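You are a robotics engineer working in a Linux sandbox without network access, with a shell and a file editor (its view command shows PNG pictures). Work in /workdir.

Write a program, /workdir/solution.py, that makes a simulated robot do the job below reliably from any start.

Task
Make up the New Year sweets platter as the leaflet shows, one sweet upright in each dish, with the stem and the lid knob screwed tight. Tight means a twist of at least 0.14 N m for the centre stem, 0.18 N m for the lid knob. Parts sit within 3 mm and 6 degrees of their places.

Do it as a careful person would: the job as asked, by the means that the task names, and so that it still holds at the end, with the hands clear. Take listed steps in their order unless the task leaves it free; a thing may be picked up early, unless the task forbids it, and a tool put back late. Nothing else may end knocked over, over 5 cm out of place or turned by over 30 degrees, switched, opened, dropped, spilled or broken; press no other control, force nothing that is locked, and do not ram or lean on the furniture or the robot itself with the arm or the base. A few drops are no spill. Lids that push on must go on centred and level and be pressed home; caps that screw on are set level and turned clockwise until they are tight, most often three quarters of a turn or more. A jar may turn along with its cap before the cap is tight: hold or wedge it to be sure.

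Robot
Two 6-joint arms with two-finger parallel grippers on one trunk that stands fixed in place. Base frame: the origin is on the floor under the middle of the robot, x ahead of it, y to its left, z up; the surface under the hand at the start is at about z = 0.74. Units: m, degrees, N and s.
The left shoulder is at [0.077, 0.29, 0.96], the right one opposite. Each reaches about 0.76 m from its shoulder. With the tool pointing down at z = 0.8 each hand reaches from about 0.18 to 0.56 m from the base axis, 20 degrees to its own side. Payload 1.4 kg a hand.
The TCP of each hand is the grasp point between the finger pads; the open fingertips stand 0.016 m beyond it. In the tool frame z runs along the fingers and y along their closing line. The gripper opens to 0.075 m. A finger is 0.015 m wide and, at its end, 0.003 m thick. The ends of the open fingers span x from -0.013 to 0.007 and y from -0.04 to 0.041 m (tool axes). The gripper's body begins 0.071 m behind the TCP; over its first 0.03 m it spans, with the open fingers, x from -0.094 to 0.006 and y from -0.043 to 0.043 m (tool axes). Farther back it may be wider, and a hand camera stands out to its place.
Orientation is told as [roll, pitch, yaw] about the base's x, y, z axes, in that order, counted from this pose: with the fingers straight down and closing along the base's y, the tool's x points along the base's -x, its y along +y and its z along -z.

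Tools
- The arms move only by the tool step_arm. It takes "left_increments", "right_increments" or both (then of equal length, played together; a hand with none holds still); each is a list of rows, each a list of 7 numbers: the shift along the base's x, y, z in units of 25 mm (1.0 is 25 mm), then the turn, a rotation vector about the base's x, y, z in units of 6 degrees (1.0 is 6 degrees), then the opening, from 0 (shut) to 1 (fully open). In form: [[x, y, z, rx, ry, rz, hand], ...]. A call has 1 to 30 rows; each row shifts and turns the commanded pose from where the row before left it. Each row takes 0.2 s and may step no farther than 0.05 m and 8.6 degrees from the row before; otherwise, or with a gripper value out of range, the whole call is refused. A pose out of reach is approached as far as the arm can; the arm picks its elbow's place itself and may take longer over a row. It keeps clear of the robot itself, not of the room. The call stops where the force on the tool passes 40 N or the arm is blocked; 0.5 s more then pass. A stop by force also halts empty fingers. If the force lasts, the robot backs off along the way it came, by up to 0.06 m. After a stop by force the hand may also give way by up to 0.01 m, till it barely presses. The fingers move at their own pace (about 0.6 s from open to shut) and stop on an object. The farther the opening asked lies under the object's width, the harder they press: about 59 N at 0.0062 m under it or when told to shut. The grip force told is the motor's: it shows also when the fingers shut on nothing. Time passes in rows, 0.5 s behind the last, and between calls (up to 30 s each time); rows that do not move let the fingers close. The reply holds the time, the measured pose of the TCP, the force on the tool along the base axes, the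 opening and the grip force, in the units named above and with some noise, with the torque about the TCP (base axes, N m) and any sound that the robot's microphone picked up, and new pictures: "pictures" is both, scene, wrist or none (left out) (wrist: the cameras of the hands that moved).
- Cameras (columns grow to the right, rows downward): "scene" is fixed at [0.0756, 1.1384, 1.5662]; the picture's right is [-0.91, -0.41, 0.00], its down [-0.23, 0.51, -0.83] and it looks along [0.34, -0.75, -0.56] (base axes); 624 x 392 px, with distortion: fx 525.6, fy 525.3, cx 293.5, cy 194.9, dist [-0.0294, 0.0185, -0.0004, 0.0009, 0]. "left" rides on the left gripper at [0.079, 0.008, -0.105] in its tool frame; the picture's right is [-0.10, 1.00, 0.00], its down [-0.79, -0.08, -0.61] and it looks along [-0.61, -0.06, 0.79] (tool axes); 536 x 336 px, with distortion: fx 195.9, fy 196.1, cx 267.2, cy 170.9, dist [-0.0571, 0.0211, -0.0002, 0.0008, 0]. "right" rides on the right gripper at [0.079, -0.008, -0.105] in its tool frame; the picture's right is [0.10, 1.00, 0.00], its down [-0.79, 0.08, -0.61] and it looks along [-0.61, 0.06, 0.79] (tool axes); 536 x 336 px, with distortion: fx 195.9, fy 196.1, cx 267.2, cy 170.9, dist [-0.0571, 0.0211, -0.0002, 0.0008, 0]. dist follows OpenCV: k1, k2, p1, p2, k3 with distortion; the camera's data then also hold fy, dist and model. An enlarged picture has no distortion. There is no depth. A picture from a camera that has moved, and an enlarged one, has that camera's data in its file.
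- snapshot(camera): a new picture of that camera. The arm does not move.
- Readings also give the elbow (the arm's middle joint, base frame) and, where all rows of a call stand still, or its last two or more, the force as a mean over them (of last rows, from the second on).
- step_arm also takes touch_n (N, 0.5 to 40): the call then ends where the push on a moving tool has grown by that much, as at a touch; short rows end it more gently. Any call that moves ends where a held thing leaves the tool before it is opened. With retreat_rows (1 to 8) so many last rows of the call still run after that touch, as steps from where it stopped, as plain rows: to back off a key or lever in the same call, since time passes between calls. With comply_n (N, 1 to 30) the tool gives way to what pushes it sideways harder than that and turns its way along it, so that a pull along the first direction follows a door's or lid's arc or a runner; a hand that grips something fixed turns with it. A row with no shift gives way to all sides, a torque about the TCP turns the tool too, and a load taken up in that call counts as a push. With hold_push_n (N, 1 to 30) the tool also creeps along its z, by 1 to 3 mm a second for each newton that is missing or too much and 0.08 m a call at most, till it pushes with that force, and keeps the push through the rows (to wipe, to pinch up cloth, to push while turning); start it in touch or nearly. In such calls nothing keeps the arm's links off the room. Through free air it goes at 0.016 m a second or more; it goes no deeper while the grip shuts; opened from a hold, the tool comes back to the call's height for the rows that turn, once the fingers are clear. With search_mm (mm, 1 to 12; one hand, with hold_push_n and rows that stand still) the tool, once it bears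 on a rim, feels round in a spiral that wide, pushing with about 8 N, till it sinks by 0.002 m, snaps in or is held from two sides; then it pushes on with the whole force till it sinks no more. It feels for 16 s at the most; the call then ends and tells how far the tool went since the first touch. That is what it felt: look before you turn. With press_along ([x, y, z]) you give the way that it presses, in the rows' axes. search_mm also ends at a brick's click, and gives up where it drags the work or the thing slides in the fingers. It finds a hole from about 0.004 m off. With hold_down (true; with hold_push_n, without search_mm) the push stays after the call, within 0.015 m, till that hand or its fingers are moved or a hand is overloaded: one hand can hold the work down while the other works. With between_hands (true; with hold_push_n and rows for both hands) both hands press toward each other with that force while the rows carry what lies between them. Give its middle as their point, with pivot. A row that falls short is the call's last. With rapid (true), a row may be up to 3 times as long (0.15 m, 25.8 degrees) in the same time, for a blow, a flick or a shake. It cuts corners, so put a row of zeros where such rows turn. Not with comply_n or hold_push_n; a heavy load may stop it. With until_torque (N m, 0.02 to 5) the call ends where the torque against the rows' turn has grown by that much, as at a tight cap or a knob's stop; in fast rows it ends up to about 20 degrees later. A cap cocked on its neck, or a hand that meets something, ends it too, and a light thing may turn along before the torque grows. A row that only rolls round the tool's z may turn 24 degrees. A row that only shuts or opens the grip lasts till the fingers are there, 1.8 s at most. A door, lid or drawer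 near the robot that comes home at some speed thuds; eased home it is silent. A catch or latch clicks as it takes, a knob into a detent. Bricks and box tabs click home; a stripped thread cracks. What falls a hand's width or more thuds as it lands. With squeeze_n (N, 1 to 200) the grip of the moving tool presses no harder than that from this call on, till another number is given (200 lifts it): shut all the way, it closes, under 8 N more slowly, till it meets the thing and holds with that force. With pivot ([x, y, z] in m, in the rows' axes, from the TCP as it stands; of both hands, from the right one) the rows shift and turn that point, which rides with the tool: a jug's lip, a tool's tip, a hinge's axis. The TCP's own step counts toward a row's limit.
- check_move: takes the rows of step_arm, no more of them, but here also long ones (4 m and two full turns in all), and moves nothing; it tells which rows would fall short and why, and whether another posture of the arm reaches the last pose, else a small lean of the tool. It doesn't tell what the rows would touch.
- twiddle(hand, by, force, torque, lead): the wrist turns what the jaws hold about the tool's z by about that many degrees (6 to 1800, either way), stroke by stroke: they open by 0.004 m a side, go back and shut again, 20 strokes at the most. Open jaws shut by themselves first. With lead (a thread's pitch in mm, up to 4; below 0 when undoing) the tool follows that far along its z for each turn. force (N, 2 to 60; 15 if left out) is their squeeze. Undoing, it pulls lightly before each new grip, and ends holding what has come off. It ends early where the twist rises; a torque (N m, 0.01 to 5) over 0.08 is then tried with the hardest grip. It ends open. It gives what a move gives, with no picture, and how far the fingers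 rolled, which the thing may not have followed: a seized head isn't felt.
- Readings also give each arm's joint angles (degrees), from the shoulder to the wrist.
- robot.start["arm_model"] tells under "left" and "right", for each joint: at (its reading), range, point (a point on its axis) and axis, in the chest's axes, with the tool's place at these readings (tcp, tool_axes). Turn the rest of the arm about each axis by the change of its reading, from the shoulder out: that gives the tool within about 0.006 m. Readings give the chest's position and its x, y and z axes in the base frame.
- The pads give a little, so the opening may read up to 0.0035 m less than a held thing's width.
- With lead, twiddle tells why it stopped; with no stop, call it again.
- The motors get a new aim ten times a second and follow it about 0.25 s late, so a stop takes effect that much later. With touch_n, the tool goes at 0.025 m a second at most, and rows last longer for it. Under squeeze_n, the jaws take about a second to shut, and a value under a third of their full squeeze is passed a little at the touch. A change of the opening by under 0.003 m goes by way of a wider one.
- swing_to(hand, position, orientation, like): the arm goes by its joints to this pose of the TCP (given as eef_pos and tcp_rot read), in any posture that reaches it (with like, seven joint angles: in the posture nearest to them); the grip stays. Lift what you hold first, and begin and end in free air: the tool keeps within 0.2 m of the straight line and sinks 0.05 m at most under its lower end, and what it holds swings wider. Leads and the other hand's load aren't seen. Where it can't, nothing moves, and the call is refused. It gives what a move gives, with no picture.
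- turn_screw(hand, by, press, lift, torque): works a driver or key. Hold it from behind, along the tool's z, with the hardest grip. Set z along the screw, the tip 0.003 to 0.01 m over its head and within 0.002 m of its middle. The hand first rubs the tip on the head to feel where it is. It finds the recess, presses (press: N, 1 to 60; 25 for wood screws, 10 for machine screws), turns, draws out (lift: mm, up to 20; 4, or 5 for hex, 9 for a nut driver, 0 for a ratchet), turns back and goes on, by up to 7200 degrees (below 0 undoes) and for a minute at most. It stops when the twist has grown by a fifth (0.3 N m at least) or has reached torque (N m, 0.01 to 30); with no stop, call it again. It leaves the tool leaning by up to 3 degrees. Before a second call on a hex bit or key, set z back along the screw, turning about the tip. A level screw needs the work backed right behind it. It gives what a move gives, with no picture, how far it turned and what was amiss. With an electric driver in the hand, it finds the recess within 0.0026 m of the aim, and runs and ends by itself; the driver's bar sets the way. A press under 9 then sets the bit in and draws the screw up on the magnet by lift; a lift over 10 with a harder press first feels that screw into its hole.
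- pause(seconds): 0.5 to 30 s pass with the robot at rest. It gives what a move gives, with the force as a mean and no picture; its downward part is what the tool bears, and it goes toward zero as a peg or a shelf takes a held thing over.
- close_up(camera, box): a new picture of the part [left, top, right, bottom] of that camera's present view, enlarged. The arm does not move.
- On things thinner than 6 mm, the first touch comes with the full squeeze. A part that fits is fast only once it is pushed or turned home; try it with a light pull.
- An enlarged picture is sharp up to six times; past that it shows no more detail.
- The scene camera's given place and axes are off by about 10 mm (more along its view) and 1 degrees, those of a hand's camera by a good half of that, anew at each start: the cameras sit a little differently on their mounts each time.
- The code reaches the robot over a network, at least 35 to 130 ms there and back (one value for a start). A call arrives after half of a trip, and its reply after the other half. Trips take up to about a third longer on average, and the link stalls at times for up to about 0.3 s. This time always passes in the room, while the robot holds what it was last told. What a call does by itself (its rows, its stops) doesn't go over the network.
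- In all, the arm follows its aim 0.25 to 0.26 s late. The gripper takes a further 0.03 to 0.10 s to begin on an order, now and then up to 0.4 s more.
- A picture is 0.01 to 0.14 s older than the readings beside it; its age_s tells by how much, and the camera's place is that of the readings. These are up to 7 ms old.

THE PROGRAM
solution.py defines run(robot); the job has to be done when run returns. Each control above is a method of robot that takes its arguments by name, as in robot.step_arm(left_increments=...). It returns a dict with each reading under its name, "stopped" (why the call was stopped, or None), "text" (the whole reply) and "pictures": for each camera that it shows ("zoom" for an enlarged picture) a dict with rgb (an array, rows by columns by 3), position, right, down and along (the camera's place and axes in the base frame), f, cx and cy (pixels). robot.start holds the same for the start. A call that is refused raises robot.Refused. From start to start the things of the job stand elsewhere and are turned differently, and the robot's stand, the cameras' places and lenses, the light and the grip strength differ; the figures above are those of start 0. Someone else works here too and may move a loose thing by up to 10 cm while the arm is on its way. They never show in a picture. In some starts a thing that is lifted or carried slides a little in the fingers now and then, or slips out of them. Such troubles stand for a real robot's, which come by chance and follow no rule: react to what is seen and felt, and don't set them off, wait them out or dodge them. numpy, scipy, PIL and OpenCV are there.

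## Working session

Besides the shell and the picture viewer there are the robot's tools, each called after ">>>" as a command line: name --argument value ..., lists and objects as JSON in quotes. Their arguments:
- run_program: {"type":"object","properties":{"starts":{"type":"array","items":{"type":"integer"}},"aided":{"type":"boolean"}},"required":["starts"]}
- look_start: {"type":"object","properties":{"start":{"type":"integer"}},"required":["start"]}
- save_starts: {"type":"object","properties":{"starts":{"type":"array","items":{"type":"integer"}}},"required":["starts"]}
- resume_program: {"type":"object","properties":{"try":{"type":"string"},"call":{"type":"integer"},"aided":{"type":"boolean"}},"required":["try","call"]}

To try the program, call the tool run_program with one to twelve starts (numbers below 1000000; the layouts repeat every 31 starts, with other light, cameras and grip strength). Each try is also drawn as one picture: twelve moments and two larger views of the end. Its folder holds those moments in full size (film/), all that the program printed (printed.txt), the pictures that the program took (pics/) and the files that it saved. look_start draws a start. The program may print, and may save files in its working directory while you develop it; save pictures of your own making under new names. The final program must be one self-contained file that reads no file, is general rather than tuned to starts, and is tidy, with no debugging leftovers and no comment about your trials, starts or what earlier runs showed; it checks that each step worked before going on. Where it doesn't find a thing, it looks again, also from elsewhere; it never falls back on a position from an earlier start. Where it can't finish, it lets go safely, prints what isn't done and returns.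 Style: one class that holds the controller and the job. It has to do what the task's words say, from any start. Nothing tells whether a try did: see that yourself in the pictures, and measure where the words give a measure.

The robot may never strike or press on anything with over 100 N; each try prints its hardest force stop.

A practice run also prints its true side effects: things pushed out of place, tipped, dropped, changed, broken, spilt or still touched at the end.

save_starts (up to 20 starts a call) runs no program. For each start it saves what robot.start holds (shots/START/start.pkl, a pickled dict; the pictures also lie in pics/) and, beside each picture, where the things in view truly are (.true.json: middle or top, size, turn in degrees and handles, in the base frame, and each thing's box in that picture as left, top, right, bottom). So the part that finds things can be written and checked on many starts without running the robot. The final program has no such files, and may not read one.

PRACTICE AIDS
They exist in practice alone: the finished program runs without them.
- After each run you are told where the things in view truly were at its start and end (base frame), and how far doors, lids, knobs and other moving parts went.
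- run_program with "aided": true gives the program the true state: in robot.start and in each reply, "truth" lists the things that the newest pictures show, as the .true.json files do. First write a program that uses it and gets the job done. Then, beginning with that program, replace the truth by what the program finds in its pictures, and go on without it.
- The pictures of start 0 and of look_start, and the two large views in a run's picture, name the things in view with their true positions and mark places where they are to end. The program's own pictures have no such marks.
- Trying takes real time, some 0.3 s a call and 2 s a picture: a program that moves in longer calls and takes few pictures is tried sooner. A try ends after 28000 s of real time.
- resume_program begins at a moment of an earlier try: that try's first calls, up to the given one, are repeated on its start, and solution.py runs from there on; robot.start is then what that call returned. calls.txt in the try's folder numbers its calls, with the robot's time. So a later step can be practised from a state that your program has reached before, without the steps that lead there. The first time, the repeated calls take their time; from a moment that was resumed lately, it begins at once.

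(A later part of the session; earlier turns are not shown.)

```bash
cd /workdir; cat src/b_shapes.py; cat dev/spy.py dev/mkshort.py dev/short.py dev/ed.py dev/build.py dev/resume.py dev/mock.py
```

```text
# ---------------------------------------------------------------- the things and the hand
# A thing's frame has its origin under its middle, with z up. A dish's x points to its curved wall,
# an ingot's x along its length and the platter's x through a bay that takes a cream dish.

PLATTER_RADIUS, RIM_BORE, RIM_TOP, RIB_TOP, FLOOR, HUB_TOP = 0.1189, 0.1108, 0.0157, 0.0142, 0.006, 0.0115
DISH_ARC, DISH_MIDDLE, DISH_FLAT, DISH_GAP, DISH_WALL, DISH_TOP = 0.1074, 0.0655, 0.0236, 0.0021, 0.0026, 0.024
LID_TOP, BOSS_TOP, STUD_LENGTH, THREAD_LENGTH = 0.038, 0.051, 0.0125, 0.004
LEAFLET_FOOT = np.array([[0.15, 0.21, 0], [0, 0.21, 0], [0, -0.21, 0], [0.15, -0.21, 0]])
DISHES, SWEETS, SMALL = ("cream", "green"), ("jelly", "ingot"), ("jelly", "ingot", "stem", "knob")

# socket: the height of the part that meets its seat first; leeway: how far off it may land and still go in;
# folds: in how many turns it looks the same; patch: the tint, radius and height of its telling colour.
KINDS = {key: SimpleNamespace(name=name, count=count, radius=radius, weight=weight, socket=socket, leeway=leeway,
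                              folds=folds, patch=patch)
         for key, name, count, radius, weight, socket, leeway, folds, patch in [
    ("platter", "platter", 1, 0.119, 0, 0, 0.003, 6, ("red", 0.11, 0.01)),
    ("stem", "centre stem", 1, 0.013, 0.54, 0, 0.0009, 24, ("gold", 0.014, 0.022)),
    ("cream", "cream dish", 3, 0.058, 0.41, 0, 0.0014, 1, ("pale", 0.04, 0.015)),
    ("green", "green dish", 3, 0.058, 0.41, 0, 0.0014, 1, ("green", 0.04, 0.015)),
    ("jelly", "jelly cup", 3, 0.022, 0.46, 0, 0.002, 24, ("gold", 0.018, 0.025)),
    ("ingot", "chocolate ingot", 3, 0.024, 0.6, 0, 0.002, 2, ("gold", 0.018, 0.016)),
    ("lid", "lid", 1, 0.118, 1.5, LID_TOP, 0.0015, 24, ("red", 0.014, 0.046)),
    ("knob", "lid knob", 1, 0.014, 0.4, 0, 0.0009, 24, ("gold", 0.014, 0.013))]}

# Mixes of red, green and blue that rise into a thing, whatever lies behind it.
RED, GOLD, WHITE = (0.7, -0.7, 0), (0, 1, -1.3), (-0.3, 0.3, 1)
GREEN, ORANGE, GREY = (-1, 0.8, 0.2), (0.7, 0, -1), (-1, -0.5, 2)
LIGHT, DARK, LIT_RED, LIT_GREEN = (0.4, 0.7, 0.7), (-0.4, -0.7, -0.7), (1, -0.2, -0.2), (0.2, 1, 0.6)


def ring(radius, z, across=None, corners=48):
    a = np.linspace(0, 2 * np.pi, corners + 1)
    return np.c_[radius * np.cos(a), (across or radius) * np.sin(a), np.full(len(a), z)]


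def dome(radius, z0, z1):
    return [ring(radius * np.cos(a), z0 + (z1 - z0) * np.sin(a)) for a in (0, 0.3, 0.6, 0.9, 1.2, 1.5)]


def petal(inset, z):
    """A dish's outline, anticlockwise."""
    radius, flat, gap = DISH_ARC - inset, DISH_FLAT + inset, DISH_GAP + inset
    half = (flat / 2 - gap) / np.cos(30 * DEG)
    a = np.linspace(-1, 1, 25) * (30 * DEG - np.arcsin(gap / radius))
    xy = np.vstack([[flat, -half], np.c_[radius * np.cos(a), radius * np.sin(a)], [flat, half], [flat, -half]])
    return np.c_[xy - [DISH_MIDDLE, 0], np.full(len(xy), z)]


def trace(line, count):
    """Evenly spaced points along a line of corners, and its direction at each."""
    s = np.r_[0, np.cumsum(np.linalg.norm(np.diff(line, axis=0), axis=1))]
    at = (np.arange(count) + 0.5) / count * s[-1]
    ahead, here, behind = (np.transpose([np.interp(at + d * s[-1] / count, s, c) for c in line.T])
                           for d in (0.3, 0, -0.3))
    return here, unit(ahead - behind)


def crease(line, count, colour, sign=1, facing=(-2, 2)):
    """Edge rows along a level line: point, direction, the way the colour rises, the colour,
    and the range in which the line's right-hand side must face the eye for the edge to show."""
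    points, along = trace(line, count)
    return np.c_[points, along, sign * np.cross(UP, along), np.tile(np.r_[colour, facing], (count, 1))]


def lump(lines, colour, count):
    """A convex body whose outline is an edge."""
    return np.vstack(lines), colour, count


# A finger's cuts: tool z, its two edges in x, its inner and outer face beyond half the opening.
FINGER = np.array([[0.016, 0.0052, -0.0069, 0.0003, 0.0029], [-0.007, 0.006, -0.0255, 0.0003, 0.0062],
                   [-0.032, 0.006, -0.0524, 0.003, 0.02], [-0.06, 0.006, -0.08, 0.003, 0.03]])


def finger_lumps(width, pieces=3):
    cuts = [[[x, width / 2 + y, z] for x, y in product(sizes[:2], sizes[2:])] for z, *sizes in FINGER]
    return [np.vstack(cuts[k:k + 2]) * [1, side, 1] for k in range(pieces) for side in (1, -1)]


def hand_points(width):
    """Points all over the hand and its camera, in the tool's frame."""
    def block(*spans, pitch=0.011):
        axes = [np.linspace(low, high, int((high - low) / pitch) + 2) for low, high in spans]
        return np.stack(np.meshgrid(*axes), -1).reshape(-1, 3)

    cuts = [[np.interp(-z, -FINGER[:, 0], sizes) for sizes in FINGER.T] for z in np.arange(0.016, -0.06, -0.005)]
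    finger = np.vstack([block((x1, x0), (y0, y1), (z, z), pitch=0.007) for z, x0, x1, y0, y1 in cuts])
    finger += [0, width / 2, 0]
    half = max(0.05, width / 2 + 0.033)
    return np.vstack([finger, finger * [1, -1, 1], block((-0.094, 0.006), (-half, half), (-0.07, -0.06)),
                      block((-0.075, -0.013), (-0.031, 0.031), (-0.2, -0.08), pitch=0.03),
                      block((0.0, 0.102), (-0.023, 0.023), (-0.133, -0.103), pitch=0.016)])


def looks():
    """For each kind, its creases and its lumps."""
    rim, bore = petal(0, DISH_TOP), petal(DISH_WALL, DISH_TOP)
    edge, turned_to, turned_away = ring(PLATTER_RADIUS, RIM_TOP, corners=120), (0.15, 2), (-2, -0.1)
    ribs = [crease(np.array([[r0, y, RIB_TOP], [r1, y, RIB_TOP]]) @ rz(a).T, 12, LIGHT, 1, turned_to)
            for a in np.arange(30, 360, 60) * DEG for r0, r1, y in ((0.026, 0.1, -0.0004), (0.1, 0.026, 0.0004))]
    return dict(
        platter=([crease(edge, 110, RED, 1, (-2, 0.05)), crease(edge, 110, LIT_RED, 1, (0.2, 2)),
                  crease(ring(RIM_BORE, RIM_TOP, corners=120), 90, LIGHT, -1, (-2, -0.2)),
                  crease(ring(0.0201, HUB_TOP), 24, LIGHT, 1, turned_to), *ribs], []),
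        cream=([crease(rim, 80, WHITE), crease(bore, 70, LIGHT, -1, turned_away)], []),
        green=([crease(rim, 80, GREEN, 1, (-2, 0.1)), crease(rim, 80, LIT_GREEN, 1, (0.1, 2)),
                crease(bore, 70, LIT_GREEN, -1, turned_away), crease(petal(0, 0), 40, GREEN, 1, turned_to)], []),
        jelly=([crease(ring(0.022, 0.032), 36, WHITE), crease(ring(0.0182, 0.032), 30, ORANGE)],
               [lump([ring(0.0146, 0), ring(0.0195, 0.03)], ORANGE, 40),
                lump([ring(0.022, 0.032), ring(0.022, 0.031)], None, 0)]),
        ingot=([], [lump([ring(0.0168, 0, 0.0111), ring(0.021, 0.0167, 0.0139)], GOLD, 50),
                    lump([ring(0.024, 0.0202, 0.0165), ring(0.0213, 0.0222, 0.0149)], GOLD, 60),
                    lump(dome(0.0108, 0.0202, 0.031), GOLD, 30)]),
        knob=([], [lump([ring(0.0134, 0), ring(0.0134, 0.0125), *dome(0.012, 0.0125, 0.024)], GOLD, 60)]),
        stem=([], [lump([ring(0.0121, 0), ring(0.0121, 0.0378)], GOLD, 60),
                   lump([ring(0.0026, 0.038), ring(0.0026, 0.0655), ring(0.0015, 0.0675)], GREY, 24)]),
        lid=([crease(ring(0.0039, BOSS_TOP), 10, RED, -1)],
             [lump([ring(0.015, LID_TOP), ring(0.015, BOSS_TOP)], RED, 36)]),
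        skirt=([], [lump([ring(r, z, corners=120) for r, z in ((0.1179, 0), (0.1179, 0.0337), (0.109, LID_TOP))],
                         GREY, 90)]),
        leaflet=([crease(LEAFLET_FOOT, 120, GREY)], []),
        fingers=([], [lump([piece], DARK, 50) for piece in finger_lumps(0.075)]))


def reliefs():
    """For each kind, level lines with their width as seen from above; no width means filled."""
    dish = [(petal(0, 0.003), 0), (petal(DISH_WALL / 2, DISH_TOP), DISH_WALL)]
    ribs = [(np.array([[0, 0, RIB_TOP], [RIM_BORE, 0, RIB_TOP]]) @ rz(a).T, 0.003) for a in np.arange(30, 360, 60) * DEG]
    return dict(platter=[(ring(PLATTER_RADIUS, FLOOR), 0), (ring(0.115, RIM_TOP), 0.008), (ring(0.003, 0.024), 0), *ribs],
                cream=dish, green=dish, jelly=[(ring(0.022, 0.032), 0)],
                ingot=[(ring(0.024, 0.022, 0.0165), 0), (ring(0.011, 0.031), 0)], knob=[(ring(0.014, 0.026), 0)],
                stem=[(ring(0.0124, 0.038), 0), (ring(0.003, 0.068), 0)],
                lid=[(ring(0.118, LID_TOP), 0), (ring(0.015, BOSS_TOP), 0)])


LOOKS, RELIEFS = looks(), reliefs()


def body_points(kind):
    """Points round a thing's top and foot."""
    top = np.vstack([trace(line, 40)[0] for line, _ in RELIEFS[kind]])
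    return np.vstack([top, top * [1, 1, 0]])


def contours(eye, lumps):
    """Edge rows along the outline that a union of convex lumps shows to the eye."""
    ahead = unit(-eye)
    across = unit(np.cross(ahead, [0.01, 0.02, 1]))
    axes = np.c_[across, np.cross(ahead, across), ahead]

    def flat(points):
        p = (points - eye) @ axes
        return p[:, :2] / np.maximum(p[:, 2:], 1e-3)

    hulls = [p[cv2.convexHull(np.float32(1000 * flat(p)), returnPoints=False)[:, 0]] for p, _, _ in lumps]
    hulls = [np.vstack([h, h[:1]]) for h in hulls]
    rows = []
    for hull, (body, colour, count) in zip(hulls, lumps):
        if colour is None:
            continue
        points, along = trace(hull, count)
        shown = np.ones(count, bool)
        for other in (flat(h) for h in hulls if h is not hull):
            sides, offsets = unit(np.diff(other, axis=0)), flat(points)[:, None] - other[:-1]
            shown &= (sides[:, 0] * offsets[..., 1] - sides[:, 1] * offsets[..., 0]).min(1) < -0.001
        rows.append(np.c_[points, along, unit(body.mean(0) - points), np.tile(colour, (count, 1))][shown])
    return rows


def edges(parts, eye):
    """The edges that a rigid group of (look, pose) shows to an eye, both in the group's frame."""
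    rows = []
    for look, T in parts:
        (creases, lumps), own_eye = LOOKS[look], apply(inverse(T), eye)
        found = contours(own_eye, lumps) if lumps else []
        if creases:
            c = np.vstack(creases)
            facing = (np.cross(c[:, 3:6], UP) * unit(own_eye - c[:, :3])).sum(1)
            found.append(c[(facing > c[:, 12]) & (facing <= c[:, 13]), :12])
        e = np.vstack(found)
        rows.append(np.c_[apply(T, e[:, :3]), e[:, 3:6] @ T[:3, :3].T, e[:, 6:9] @ T[:3, :3].T, e[:, 9:]])
    return np.vstack(rows)


def alone(kind):
    return [(look, np.eye(4)) for look in (("lid", "skirt") if kind == "lid" else (kind,))]




# ================================================================ DEV HOOKS
import pickle, sys, time, traceback, functools
np.set_printoptions(linewidth=200, suppress=True, precision=4)
KIND={'round platter':('platter',90),'cream petal dish':('cream',90),'green petal dish':('green',90),'jelly cup':('jelly',0),'chocolate ingot':('ingot',0),'platter lid':('lid',0),'centre stem':('stem',0),'lid knob':('knob',0)}
class Spy:
    def __init__(s,robot):
        s.robot=robot;s.start=robot.start;s.Refused=robot.Refused;s.log=[];s.last=robot.start;s.truth=robot.start.get('truth',[]);s.n=0
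    def __getattr__(s,name):
        def call(**k):
            s.n+=1
            r=getattr(s.robot,name)(**k)
            s.log.append((name,k,{a:({c:{d:e for d,e in p.items() if d!='rgb'} for c,p in b.items()} if a=='pictures' else b) for a,b in r.items()}))
            if 'left_eef_pos' in r: s.last=r
            if r.get('truth') and r.get('pictures'): s.truth=r['truth']
            if r.get('stopped'): say('   !! stop:',r['stopped'][:150])
            for l in r.get('text','').split('\n'):
                if 'heard' in l or 'out of reach' in l: say('   !!',l[:200])
            return r
        return call
DEV=SimpleNamespace(spy=None,out=sys.stdout,depth=0,job=None)
def say(*a): print(f'{DEV.spy.n:4d} {DEV.spy.last["time"]:6.1f}',' '*DEV.depth,*a,file=DEV.out,flush=True)
def truth_of(kind,T):
    c=[t for t in DEV.spy.truth if KIND.get(t['name'],(0,))[0]==kind]
    if not c or T is None: return 'no truth'
    t=min(c,key=lambda t:np.hypot(*(np.array(t['centre'][:2])-T[:2,3])))
    mid=apply(T,[0,0,dict(stem=.034,lid=.025).get(kind,.013)]);f=KINDS[kind].folds
    return 'err mm %s z %.1f yaw %.1f tilt est %.1f true %s'%(((mid[:2]-t['centre'][:2])*1e3).round(1),(T[2,3]-t['foot_top_z'][0])*1e3,0 if f==24 else wrapped(heading(T)/DEG-t['yaw']-KIND[t['name']][1],360/f),lean_of(T)/DEG,t['tilt'])
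def fT(T): return 'None' if T is None else '[%.1f %.1f %.1f y%.0f]'%(T[0,3]*1e3,T[1,3]*1e3,(T[2,3]-TABLE)*1e3,heading(T)/DEG)
def hook_(name,before=None,after=None):
    f=getattr(Job,name)
    @functools.wraps(f)
    def g(self,*a,**k):
        if before: say(name,before(self,*a,**k))
        DEV.depth+=1
        try: r=f(self,*a,**k)
        finally: DEV.depth-=1
        if after: say(name,'->',after(self,r,*a,**k))
        return r
    setattr(Job,name,g)
def ft(arm): r=DEV.spy.last;return 'F %s M %s w %.4f'%(r[arm.side+'_ft_force'],r[arm.side+'_ft_torque'],arm.width)
def fmove(m): return f'{m.arm.side} {m.thing.kind}#{m.thing.number} {fT(m.source)} to {fT(m.goal)} {"seat" if m.seat else "spot"} strain {m.strain:.2f} tilt {np.arccos(-m.grasp.tool[2,2])/DEG:.0f} at {(m.grasp.tool[:2,3]*1e3).round()}'
def all_things(j):
    DEV.spy.truth=getattr(DEV,'all',DEV.spy.start.get('truth',[]))
    return ''.join(f'\n      {t.kind}#{t.number} {"LOST" if t.lost else fT(t.T)} {truth_of(t.kind,t.T)}' for t in j.things)+''.join(f'\n      {a.side} {(a.errors[:6]/DEG).round(1)} {(a.errors[6:9]*1e3).round(1)} {(a.errors[9:12]/DEG).round(2)} {(a.errors[12:15]*1e3).round(1)} {(a.errors[15:]/DEG).round(2)}' for a in j.arms.values())
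hook_('make_out',after=lambda j,r,v:all_things(j))
hook_('check_fingers',after=lambda j,r,a:f'{a.side} {(a.errors[6:9]*1e3).round(1)} {(a.errors[9:12]/DEG).round(2)}')
hook_('carry',before=lambda j,m:fmove(m))
hook_('drag',before=lambda j,g:fT(j.platter.T)+' to '+fT(g),after=lambda j,r,g:fT(j.platter.T)+truth_of('platter',j.platter.T))
hook_('hook',before=lambda j,t:fT(t.T))
hook_('recover',before=lambda j:'')
hook_('screw_down',before=lambda j,t:t.kind)
hook_('pick',after=lambda j,r,m:ft(m.arm))
hook_('measure',after=None)
hook_('recognise',after=lambda j,r,v,t:f'{t.kind} {r} {fT(t.T)} {truth_of(t.kind,t.T)}')
hook_('look_after',after=lambda j,r,v,t:f'{t.kind} {fT(t.T)} {truth_of(t.kind,t.T)}')
_ch=Job.check_hold
def ch_(j,a):
    h=a.held;_ch(j,a);T=j.tool(a);say('check_hold',f'change {(step_between(T@h,T@a.held)/np.repeat([1e-3,DEG],3)).round(1)} {truth_of(a.thing.kind,T@a.held)}')
Job.check_hold=ch_
_trim=Job.trim
def trim_(j,arm,point,goal,within,joint,others=PLUNGERS):
    def m(): return np.linalg.norm((apply(j.tool(arm,j.solved(arm,arm.q,point,goal,others)),point)-goal)[:2])*1e3
    n=DEV.spy.n;b=m();_trim(j,arm,point,goal,within,joint,others)
    if DEV.spy.n>n: say('trim',joint,'%.1f -> %.1f'%(b,m()),DEV.spy.n-n,'calls')
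Job.trim=trim_
def rel(a,p,g): return (rz(-bearing(a.side,pose(g)))@(p-g)*1e3).round(1)
hook_('plunge',after=lambda j,r,a,p,g:f'miss {rel(a,r,g)} at z {(r[2]-TABLE)*1e3:.1f} '+ft(a))
_rub=Job.rub
def rub_(j,arm,point,place,sunk):
    tr=[rel(arm,apply(j.tool(arm),point),place).tolist()];send=j.send
    def s2(*a,**k): r=send(*a,**k);tr.append(rel(arm,apply(j.tool(arm),point),place).tolist());return r
    j.send=s2
    try: r=_rub(j,arm,point,place,sunk)
    finally: del j.send
    say('rub',bool(r),str(tr).replace(',',''));return r
Job.rub=rub_
hook_('check_seat',after=lambda j,r,a,t,s,p:f'{t.kind} {((t.seated[:3,3]-p[:3,3])*1e3).round(1)}')
hook_('tighten',after=lambda j,r,a,*x:f'{bool(r)} q6 {a.q[5]/DEG:.1f} '+ft(a))
hook_('clasp',after=lambda j,r,a,*x:f'q6 {a.q[5]/DEG:.1f} z {(j.tool(a)[2,3]-TABLE)*1e3:.1f} '+ft(a))
class Cap(BaseException): pass
DEV.mishaps=0;DEV.states={};DEV.max_mishaps=6;DEV.max_time=2300
_rec=Job.recover
def rec_(j):
    DEV.mishaps+=1
    if DEV.mishaps>DEV.max_mishaps: raise Cap()
    _rec(j)
Job.recover=rec_
def checkpoint(name):
    f=getattr(Job,name)
    def g(j,*a):
        if DEV.spy.last['time']>DEV.max_time: raise Cap()
        S={k:v for k,v in vars(j).items() if k not in('robot','room')};S['room_z']=zlib.compress(j.room.tobytes())
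        DEV.states[DEV.spy.n]=(name,a,pickle.dumps(S));say('==',name,*a);return f(j,*a)
    setattr(Job,name,g)
import zlib,base64
checkpoint('advance');checkpoint('draw_platter')
def restored(state):
    name,a,S=state;S=pickle.loads(S);j=Job.__new__(Job);j.room=np.frombuffer(zlib.decompress(S.pop('room_z')),np.float32).reshape(MAP_SIZE).copy();vars(j).update(S);j.robot=DEV.spy
    for arm in j.arms.values():
        for m in [arm.move] if arm.move else []: m.grasp=min(GRASPS[m.thing.kind],key=lambda g:np.abs(g.tool-m.grasp.tool).sum())
    j.survey=lambda:True
    if name=='advance': j.draw_platter=lambda:True
    return j
def run(robot):
    DEV.spy=Spy(robot);DEV.out=open('out.txt','w');t0=time.process_time()
    globals()['print']=lambda *a,**k:(__import__('builtins').print(*a,**k),'file' in k or say('PRINT',*a))
    try:
        DEV.job=restored(pickle.loads(zlib.decompress(base64.b64decode(STATE)))) if 'STATE' in globals() else Job(DEV.spy)
        (globals().get('experiment') or Job.work)(DEV.job)
    except Cap: print('CAPPED')
    except BaseException:
        traceback.print_exc(file=DEV.out);raise
    finally:
        say('end; cpu',round(time.process_time()-t0))
        pickle.dump(dict(start={k:v for k,v in robot.start.items()},log=DEV.spy.log,states=DEV.states),open('log.pkl','wb'));DEV.out.close()
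"""mkshort.py N...: dev/short.py makes these starts skip dishes and sweets."""
import sys,pickle
keys=[pickle.load(open(f'/workdir/shots/{n}/start.pkl','rb'))['left_joint angles'] for n in sys.argv[1:]]
open('/workdir/dev/short.py','w').write(f'''
def experiment(j):
    if any(np.allclose(DEV.spy.start['left_joint angles'],k,atol=.25) for k in {[list(map(float,k)) for k in keys]}):
        adv=j.advance;j.advance=lambda kind: True if kind in DISHES+SWEETS else adv(kind);say('SHORT')
    j.work()
''')

def experiment(j):
    if any(np.allclose(DEV.spy.start['left_joint angles'],k,atol=.25) for k in [[32.5, 17.8, 0.0, 82.8, 78.9, 89.4, 32.0], [45.6, 19.3, 0.0, 87.0, 73.0, 90.5, 44.8], [25.5, 6.5, 0.0, 90.7, 82.5, 89.2, 25.2], [-25.9, 6.1, 0.0, 92.6, 82.2, 90.5, -25.3]]):
        adv=j.advance;j.advance=lambda kind: True if kind in DISHES+SWEETS else adv(kind);say('SHORT')
    j.work()
def sub(p,*pairs):
    p='/workdir/'+p;s=open(p).read()
    for a,b in zip(pairs[::2],pairs[1::2]):
        assert s.count(a)==1,(p,a,s.count(a));s=s.replace(a,b)
    open(p,'w').write(s)
def between(p,a,b,new):
    p='/workdir/'+p;s=open(p).read();assert s.count(a)==1,(a,s.count(a));i=s.index(a);j=s.index(b,i+1) if b else len(s);open(p,'w').write(s[:i]+new+s[j:])
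A,B,C,D,E='src/a_geometry.py src/b_shapes.py src/c_vision.py src/d_plan.py src/e_job.py'.split()
"""build.py [final] [extra.py ...]"""
import sys,glob
src=''.join(open(f).read() for f in sorted(glob.glob('/workdir/src/[a-e]_*.py')))
if 'final' not in sys.argv:
    src+=open('/workdir/dev/spy.py').read()+''.join(open(f).read() for f in sys.argv[1:])
open('/workdir/solution.py','w').write(src)
"""resume.py RUN CALL: appends that checkpoint to solution.py (build first)."""
import sys,pickle,zlib,base64
S=pickle.load(open(f'/workdir/runs/{sys.argv[1]}/log.pkl','rb'))['states']
if len(sys.argv)<3: print({n:(s[0],s[1]) for n,s in S.items()})
else: open('/workdir/solution.py','a').write('\nSTATE=%r\n'%base64.b64encode(zlib.compress(pickle.dumps(S[int(sys.argv[2])]))))
"""Planner-level mock: ideal arms, true perception."""
import sys;sys.path.insert(0,'/workdir/dev')
from load import *
import load
from scipy.spatial.transform import Rotation as Rot
exec(open('/workdir/dev/spy.py').read(),vars(load));from load import *
def layout(st):
    tr=json.load(open(glob.glob(f'/workdir/shots/{st}/pics/*scene.true.json')[0]))['things']
    for f in glob.glob(f'/workdir/shots/{st}/pics/*t.true.json')+glob.glob(f'/workdir/shots/{st+31}/pics/*.true.json'):
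        tr+=[t for t in json.load(open(f))['things'] if not any(u['name']==t['name'] and np.allclose(u['centre'],t['centre'],atol=.01) for u in tr)]
    return [(KIND[t['name']][0],standing(t['centre'][:2],(t['yaw']+KIND[t['name']][1])*DEG)) for t in tr if t['name'] in KIND]
class Robot:
    class Refused(Exception): pass
    def __init__(s,st):
        s.start=pickle.load(open(f'/workdir/shots/{st}/start.pkl','rb'));s.T={h:read_pose(s.start,h) for h in SIDES};s.w={h:.075 for h in SIDES};s.t=0;s.turn=0;s.q={h:joints_at(h,s.T[h]) for h in SIDES}
    def reply(s,stop=None):
        r=dict(s.start,time=round(s.t,1),stopped=stop,text='')
        for h in SIDES:
            q=s.q[h];T=forward(h,q)
            r[h+'_eef_pos']=T[:3,3].round(4);r[h+'_tcp_rot']=Rot.from_matrix(T[:3,:3]@DOWN).as_euler('xyz',degrees=True).round(1);r[h+'_joint angles']=np.insert(q/DEG,2,0).round(1);r[h+'_grip_width']=s.w[h];r[h+'_ft_torque']=[0,0,.5]
        return r
    def step_arm(s,**k):
        stop=None
        for h in SIDES:
            assert len(k.get(h+'_increments',[0]))in range(1,31)
            for row in k.get(h+'_increments',[]):
                assert np.linalg.norm(row[:3])<=2 and np.linalg.norm(row[3:6])<=8.6/6 and 0<=row[6]<=1,row
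                s.T[h]=moved(s.T[h],np.r_[np.array(row[:3])*.025,np.array(row[3:6])*6*DEG]);s.t+=.2
                a=DEV.job.arms[h];c=joints_at(h,s.T[h]);c=c+SAG-pushing(h,c,UP*(KINDS[a.thing.kind].weight if a.thing else 0));l=friction_lag(h,c);s.q[h]=np.clip(s.q[h],c-l,c+l)
                s.w[h]=row[6]*.075 or (SCREW_GRASPS[s.screw].width if s.screw else a.move.grasp.width if a.move else 0)
        if 'until_torque' in k:
            s.turn+=1;stop='torque' if s.turn>3 else None
        json.dumps(k);s.t+=.6;return s.reply(stop)
    screw=None
    def swing_to(s,hand,position,orientation,like):
        s.T[hand]=pose(position,Rot.from_euler('xyz',orientation,degrees=True).as_matrix()@DOWN);s.t+=.9;return s.reply()
LEAF={0:-.015,3:-.01,12:-.015,17:.015,11:.015}
def main(st,verbose):
    L=layout(st);r=Robot(st);DEV.spy=Spy(r);DEV.out=sys.stdout if verbose else open(f'/workdir/tmp/mock{st}.txt','w');ev=[]
    class J(Job):
        def look(s,arm,around=None): return SimpleNamespace(arm=arm,tool=s.tool(arm))
        def check_fingers(s,arm): pass
        def leaflet_in(s,views): return standing(s.platter.T[:2,3]+[.155,LEAF.get(st,0)])
        def refresh(s,view,reach=0): return {t.number for t in s.things}
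        def measure(s,view,thing,T,*a): return SimpleNamespace(T=T)
        def check_hold(s,arm): pass
        def recognise(s,view,thing): thing.lost=False;return True
        def make_out(s,views):
            for k,T in L:
                t=next(t for t in s.things if t.kind==k and t.lost);t.T,t.lost=T,False
            for t in s.things:
                if t.lost: ev.append('MISSING '+t.kind)
            s.things=[t for t in s.things if not t.lost]
        def advance(s,kind): return True if not any(t.kind==kind for t in s.things) else Job.advance(s,kind)
        def carry(s,m): ev.append(f'{m.thing.kind[:2]}{m.arm.side[0].upper()}{"" if m.seat else "*"}{m.strain:.1f}');Job.carry(s,m)
        def hook(s,t): ev.append('HOOK');Job.hook(s,t)
        def drag(s,g): ev.append(f'drag{s.platter.T[:2,3].round(2)}{g[:2,3].round(2)}');Job.drag(s,g)
        def screw_down(s,t): r.screw=t.kind;r.turn=0;Job.screw_down(s,t);r.screw=None
    DEV.max_time=1e9
    t0=time.time();DEV.job=J(DEV.spy);DEV.job.work();print(st,' '.join(ev),'| calls',DEV.spy.n,'sim',round(r.t),'cpu',round(time.time()-t0),flush=True)
if __name__=='__main__':
    for st in [a for a in sys.argv[1:] if a!='v']: main(int(st),'v' in sys.argv)
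```

```bash
cd /workdir; cat src/c_vision.py; cat dev/load.py dev/replay.py; ls runs | tail -30
```

```text
# ---------------------------------------------------------------- measuring in pictures


def camera_pose(picture):
    U, _, V = np.linalg.svd(np.c_[picture["right"], picture["down"], picture["along"]])
    return pose(picture["position"], U @ V)


def lens_of(picture):
    return dict(focal=np.array([picture["f"], picture.get("fy", picture["f"])]),
                centre=np.array([picture["cx"], picture["cy"]]), size=np.array(picture["rgb"].shape[1::-1]),
                dist=np.array(picture.get("dist", np.zeros(5)), float))


def project(view, points):
    p = (np.asarray(points) - view.T[:3, 3]) @ view.T[:3, :3]
    x, y = p[..., 0] / np.maximum(p[..., 2], 1e-3), p[..., 1] / np.maximum(p[..., 2], 1e-3)
    k1, k2, p1, p2, k3 = view.dist
    r2 = np.minimum(x * x + y * y, 4.0)
    gain = 1 + r2 * (k1 + r2 * (k2 + r2 * k3))
    bent = x * gain + 2 * p1 * x * y + p2 * (r2 + 2 * x * x), y * gain + p1 * (r2 + 2 * y * y) + 2 * p2 * x * y
    return np.stack(bent, -1) * view.focal + view.centre


def rays(view, pixels):
    K = np.array([[view.focal[0], 0, view.centre[0]], [0, view.focal[1], view.centre[1]], [0, 0, 1]])
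    xy = cv2.undistortPoints(np.reshape(pixels, (-1, 1, 2)).astype(float), K, view.dist)[:, 0]
    return np.c_[xy, np.ones(len(xy))] @ view.T[:3, :3].T


def on_level(view, pixels, z):
    """Where the rays through these pixels meet the level z."""
    r = rays(view, pixels)
    return view.T[:3, 3] + r * ((z - view.T[2, 3]) / np.minimum(r[:, 2], -1e-3))[:, None]


def pixels_per_metre(view, T):
    return view.focal[0] / max(0.05, (T[:3, 3] - view.T[:3, 3]) @ view.T[:3, 2])


def sample(image, pixels):
    pixels = np.float32(pixels)
    return cv2.remap(image, pixels[..., 0], pixels[..., 1], cv2.INTER_LINEAR)


def paint(view, image, points, value, margin):
    """Fills the outline that these points have in the picture, widened by margin (pixels)."""
    hull = cv2.convexHull(np.int32(np.clip(project(view, points), -3000, 3000)))
    cv2.fillConvexPoly(image, hull, value)
    cv2.polylines(image, [hull], True, value, 2 * int(margin) + 1)


def beside_hand(view, tool, width):
    """1 where the picture shows something else than its own hand."""
    free = np.pad(np.ones(np.subtract(view.image.shape[:2], 4), np.float32), 2)
    half = max(0.05, width / 2 + 0.035)
    for piece in finger_lumps(width) + [np.array([*product((-0.094, 0.008), (-half, half), (-0.09, -0.058))])]:
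        paint(view, free, apply(tool, piece), 0, 0.009 * view.focal[0])
    return free


def edges_in(view, parts, T):
    """A thing's edge points, their pixels, the picture's direction in which the colour rises, the colour."""
    rows = edges(parts, apply(inverse(T), view.T[:3, 3]))
    points = apply(T, rows[:, :3])
    pixels = project(view, points)
    along, rise = (project(view, points + 1e-4 * rows[:, k:k + 3] @ T[:3, :3].T) - pixels for k in (3, 6))
    normals = unit(along[:, ::-1] * [1, -1] + 1e-12)
    return points, pixels, normals * np.sign((normals * rise).sum(1))[:, None], rows[:, 9:12]


def search(view, parts, guesses, reach, grain=0.0012):
    """The guess whose edges lie best on the picture's when slid by up to reach, and its score (0 to 1)."""
    density = pixels_per_metre(view, guesses[0])
    scale = min(1.0, 1 / (grain * density))
    span = int(reach * density * scale) + 1
    small = cv2.GaussianBlur(cv2.resize(view.image, None, fx=scale, fy=scale, interpolation=cv2.INTER_AREA), (0, 0), 0.8)
    gain = cv2.resize(view.free, small.shape[1::-1]) / (cv2.GaussianBlur(small.mean(2), (0, 0), 2) + 20)
    slopes, best = {}, (-1, guesses[0])
    for T in guesses:
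        _, pixels, normals, colours = edges_in(view, parts, T)
        total = np.zeros((2 * span + 1,) * 2, np.float32)
        for (u, v), (nx, ny), colour in zip(np.int32(np.round((pixels + 0.5) * scale - 0.5)) + span, np.float32(normals), map(tuple, colours)):
            if colour not in slopes:
                slopes[colour] = [np.pad(g * gain / 0.04, 2 * span) for g in np.gradient(small @ np.float32(colour))]
            if 0 <= v < small.shape[0] + 2 * span and 0 <= u < small.shape[1] + 2 * span:
                gy, gx = (g[v:v + 2 * span + 1, u:u + 2 * span + 1] for g in slopes[colour])
                total += np.clip(gx * nx + gy * ny - 0.5 * np.abs(gx * ny - gy * nx), 0, 1)
        v, u = np.unravel_index(total.argmax(), total.shape)
        if total[v, u] / len(pixels) > best[0]:
            middle = T[:3, 3] + 0.02 * UP
            shifted = on_level(view, project(view, middle) + np.array([u - span, v - span]) / scale, middle[2])[0]
            best = total[v, u] / len(pixels), pose(T[:3, 3] + shifted - middle, T[:3, :3])
    return best[1], best[0]


def fit(view, parts, T, spread, slack=0.002, cover=None):
    """Draws a thing's edges onto the picture's, from a pose that is at most about slack off.
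    spread holds the six standard deviations by which the pose may leave T.
    cover tells for each pixel the height of the top of whatever else lies there."""
    density, start, prior = pixels_per_metre(view, T), T, np.diag(1 / np.square(spread))
    finest = max(1.0, 0.0003 * density)
    for window in np.r_[np.geomspace(max(2.0, slack * density), finest, 5), finest]:
        points, pixels, normals, colours = edges_in(view, parts, T)
        pitch = max(0.5, window / 6)
        offsets = np.arange(-int(2.5 * window / pitch) - 2, int(2.5 * window / pitch) + 3) * pitch
        lines = pixels[:, None] + normals[:, None] * offsets[:, None]
        along = normals[:, None, ::-1] * [1, -1]
        profiles = sum(sample(view.image, lines + k * 2 * pitch * along) for k in (-1, 0, 1)) / 3
        rise = np.gradient(np.einsum("nsk,nk->ns", profiles, colours), pitch, axis=1) / (profiles.mean((1, 2)) + 20)[:, None]
        free = sample(view.free, lines) > 0.99
        shown = free[:, len(offsets) // 2] & (cover is None or sample(cover, pixels[None])[0] < points[:, 2] + 0.004)
        before, here, after = rise[:, :-2], rise[:, 1:-1], rise[:, 2:]
        peaks = np.maximum(here, 0) * (here >= before) * (here >= after) * free[:, 1:-1] * shown[:, None]
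        places = offsets[1:-1] + pitch * np.clip((before - after) / np.minimum(2 * (before + after) - 4 * here, -1e-9), -0.5, 0.5)
        J = np.stack([((project(view, apply(moved(T, 1e-5 * e) @ inverse(T), points)) - pixels) * normals).sum(1) / 1e-5
                      for e in np.eye(6)], 1)
        step, each = np.zeros(6), np.arange(len(points))
        for _ in range(4):
            pick = (peaks * np.exp(-0.5 * ((places - (J @ step)[:, None]) / window) ** 2)).argmax(1)
            found, strength = places[each, pick], peaks[each, pick]
            for _ in range(2):
                weights = np.minimum(1, strength / 0.04) ** 2 / (1 + ((found - J @ step) / (0.4 * window)) ** 2) / (0.5 * window) ** 2
                information = J.T @ (J * weights[:, None])
                step = np.linalg.solve(information + prior, J.T @ (weights * found) - prior @ step_between(start, T))
        T = moved(T, step)
    agree = (np.abs(found - J @ step) < 1.2 * finest) & (strength > 0.02)
    return SimpleNamespace(T=T, information=information, shown=shown.mean(), match=agree.sum() / max(12, shown.sum()),
                           pixels=pixels[shown], found=(pixels + normals * found[:, None])[shown], agree=agree[shown], normals=normals[shown], weights=weights[shown])


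def tints(view):
    """Masks of the picture's colours, judged against the table's wood."""
    levels = np.log(cv2.GaussianBlur(view.image, (0, 0), 0.8) + 8)
    red, yellow = levels[..., 0] - levels[..., 1], levels[..., 1] - levels[..., 2]
    wood = (np.abs(red - 0.1) < 0.17) & (np.abs(yellow - 0.28) < 0.17) & (levels[..., 1] > 4.3)
    if wood.any():
        red, yellow = red - np.median(red[wood]), yellow - np.median(yellow[wood])
    return dict(red=(red > 0.45) & (yellow < 0), green=red < -0.35, pale=(yellow < -0.055) & (np.abs(red + 0.1) < 0.1),
                gold=(yellow > 0.25) | ((yellow > 0.1) & (red > 0.12)))


def patches(view, kind):
    """The places where the picture has a patch of this kind's colour and size, the clearest first."""
    (tint, radius, height), pitch = KINDS[kind].patch, 0.004
    x, y = np.mgrid[0.1:0.9:pitch, -0.8:0.85:pitch]
    points = np.stack([x, y, np.full(x.shape, TABLE + height)], -1)
    pixels = project(view, points)
    seen = sample(view.free, pixels) * (np.linalg.norm(points - view.T[:3, 3], axis=-1) < 0.6)
    tinted = sample(np.float32(tints(view)[tint]), pixels) * seen
    inner, outer = (cv2.GaussianBlur(tinted, (0, 0), k * radius / pitch)
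                    / np.maximum(cv2.GaussianBlur(seen, (0, 0), k * radius / pitch), 0.5) for k in (0.5, 1.2))
    excess = inner - outer
    peaks = (excess > 0.12) & (excess >= cv2.dilate(excess, np.ones((int(radius / pitch) * 2 + 1,) * 2)))
    return points[peaks][np.argsort(-excess[peaks])][:12] - height * UP


def turns_to_try(kind):
    folds = KINDS[kind].folds
    return [0.0] if folds == 24 else (np.arange(24 // folds) - 12 // folds) * 15 * DEG


def fit_nearby(view, parts, T, turns, reach, spread, cover=None, grain=0.0012):
    """The best fit from T turned by any of these angles and slid by up to reach; None if nothing lies there."""
    fits = []
    for sector in np.array_split(turns, 3 if len(turns) > 3 else 1):
        slid, score = search(view, parts, [moved(T, np.r_[0, 0, 0, 0, 0, a]) for a in sector], reach, grain)
        fits += [fit(view, parts, slid, spread, 0.0025, cover)] if score > 0.12 else []
    return max(fits, key=lambda f: f.match, default=None)


def candidates(view, kind, room):
    """Fits of this kind to those of the picture's patches that don't lie on the leaflet."""
    spread, reach = [0.005, 0.005, 0.002, 0.01, 0.01, yaw_spread(kind)], 0.3 * KINDS[kind].patch[1] + 0.005
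    fits = [fit_nearby(view, alone(kind), pose(place), turns_to_try(kind), reach, spread, grain=0.0017)
            for place in patches(view, kind) if clearance(room, np.linspace(view.T[:3, 3], place + 0.01 * UP, 40)) > 0]
    return [f for f in fits if f and f.shown > 0.5]


def yaw_spread(kind):
    return 1e-4 if KINDS[kind].folds == 24 else 0.15


def doubt_of(view, kind, fitted, in_depth=0.0):
    """A fit's covariance, which allows for blur and for errors of shape."""
    ray, small = fitted.T[:3, 3] - view.T[:3, 3], kind in SMALL
    noise = np.linalg.inv(fitted.information + np.diag([1, 1, 1] + [1e4 if small else 1] * 2 + [1]))
    noise += np.diag(np.square([0.0004] * 3 + [1.0 if small else 0.006] * 2 + [0.006]))
    blur = in_depth + 0.2 / (KINDS[kind].radius * pixels_per_metre(view, fitted.T))
    noise[:3, :3] += np.outer(ray, ray) * (0.002 + blur + 0.03 * small + 0.01 * (kind == "lid")) ** 2
    return noise


def sighting(view, thing, fitted):
    """A fit and its weight in the camera's frame."""
    noise = doubt_of(view, thing.kind, fitted)
    axes = np.kron(np.eye(2), view.T[:3, :3])
    return SimpleNamespace(view=view, thing=thing, T=inverse(view.T) @ fitted.T, weight=axes.T @ np.linalg.inv(noise) @ axes)


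import os,sys,glob,json,pickle,time
sys.path.insert(0,'/workdir/dev')
for f in sorted(glob.glob('/workdir/src/[a-e]_*.py')):
    exec(compile(open(f).read(),f,'exec'),globals())
np.set_printoptions(linewidth=200,suppress=True,precision=4)
"""replay(run) re-runs a try's own solution.py on its log; returns records of every measure() call (cached in the run folder)."""
import sys,os,pickle,glob,io,contextlib,copy
import numpy as np,cv2
from types import SimpleNamespace
import functools
@functools.lru_cache(None)
def files(run):
    L=pickle.load(open(f'/workdir/runs/{run}/log.pkl','rb'))['log'];ns=[(n+1,c) for n,l in enumerate(L) for c in l[2].get('pictures') or {}]
    fs=sorted((f for f in glob.glob(f'/workdir/runs/{run}/pics/*.png') if '/000_' not in f),key=lambda f:int(os.path.basename(f).split('_')[0]))
    assert len(ns)==len(fs),(len(ns),len(fs));return dict(zip(ns,fs))
def picture(run,n,cam): return cv2.imread(files(run)[n,cam])[...,::-1].copy()
class Done(BaseException): pass
def replay(run,again=False):
    cache=f'/workdir/runs/{run}/replay.pkl'
    if os.path.exists(cache) and not again: return pickle.load(open(cache,'rb'))
    D=pickle.load(open(f'/workdir/runs/{run}/log.pkl','rb'))
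    class R:
        class Refused(Exception): pass
        start=D['start'];n=0
        def __getattr__(s,name):
            def call(**k):
                if s.n>=len(D['log']): raise Done()
                nm,_,r=D['log'][s.n];s.n+=1;assert nm==name,(s.n,nm,name)
                return dict(r,pictures={c:dict(p,rgb=picture(run,s.n,c)) for c,p in (r.get('pictures') or {}).items()})
            return call
    G={'__name__':'sol'};exec(compile(open(f'/workdir/runs/{run}/solution.py').read(),'sol','exec'),G);r=R();J=G['Job'];rec=[];views={}
    look=J.look
    def look_(j,arm,*a,**k):
        v=look(j,arm,*a,**k);v.n=r.n;v.cam='zoom' if a or k else arm.side;v.width=arm.width;views[v.n]=v;v.holding=arm.thing and arm.thing.kind;v.held=arm.held;return v
    J.look=look_;meas=J.measure
    def meas_(j,view,thing,T,spread,reach,*a,**k):
        f=meas(j,view,thing,T,spread,reach,*a,**k)
        rec.append(SimpleNamespace(n=view.n,at=r.n,kind=thing.kind,number=thing.number,guess=T,spread=spread,T=f and f.T,match=f and f.match,shown=f and f.shown,C=view.T,tool=view.tool,parts=j.parts(thing),held=thing is view.arm.thing,caller=sys._getframe(1).f_code.co_name,
            others=[(t.kind,t.T) for t in j.resting(thing)],platter=j.platter.T));return f
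    J.measure=meas_;cwd=os.getcwd();os.makedirs('/tmp/replay%d'%os.getpid(),exist_ok=True);os.chdir('/tmp/replay%d'%os.getpid())
    try:
        with contextlib.redirect_stdout(io.StringIO()): G['run'](r)
    except Done: pass
    except Exception as e: print('replay ended by',repr(e))
    os.chdir(cwd)
    out=SimpleNamespace(run=run,rec=rec,views={n:SimpleNamespace(n=n,run=run,cam=v.cam,side=v.arm.side,T=v.T,tool=v.tool,bent=v.bent,width=v.width,focal=v.focal,centre=v.centre,dist=v.dist,holding=v.holding,held=v.held,truth=D['log'][n-1][2].get('truth')) for n,v in views.items()})
    pickle.dump(out,open(cache,'wb'));return out
if __name__=='__main__':
    for run in sys.argv[1:]: print(run,len(replay(run,True).rec))
012_start3
013_start12
013_start3
014_start12
014_start3
015_start0
015_start12
016_start0
016_start12
017_start0
017_start12
017_start17
017_start3
017_start4
017_start8
018_start12
018_start17
018_start3
019_start0
019_start1
019_start12
019_start17
019_start2
019_start3
019_start4
019_start5
019_start8
019_start9
020_start0
020_start12
```

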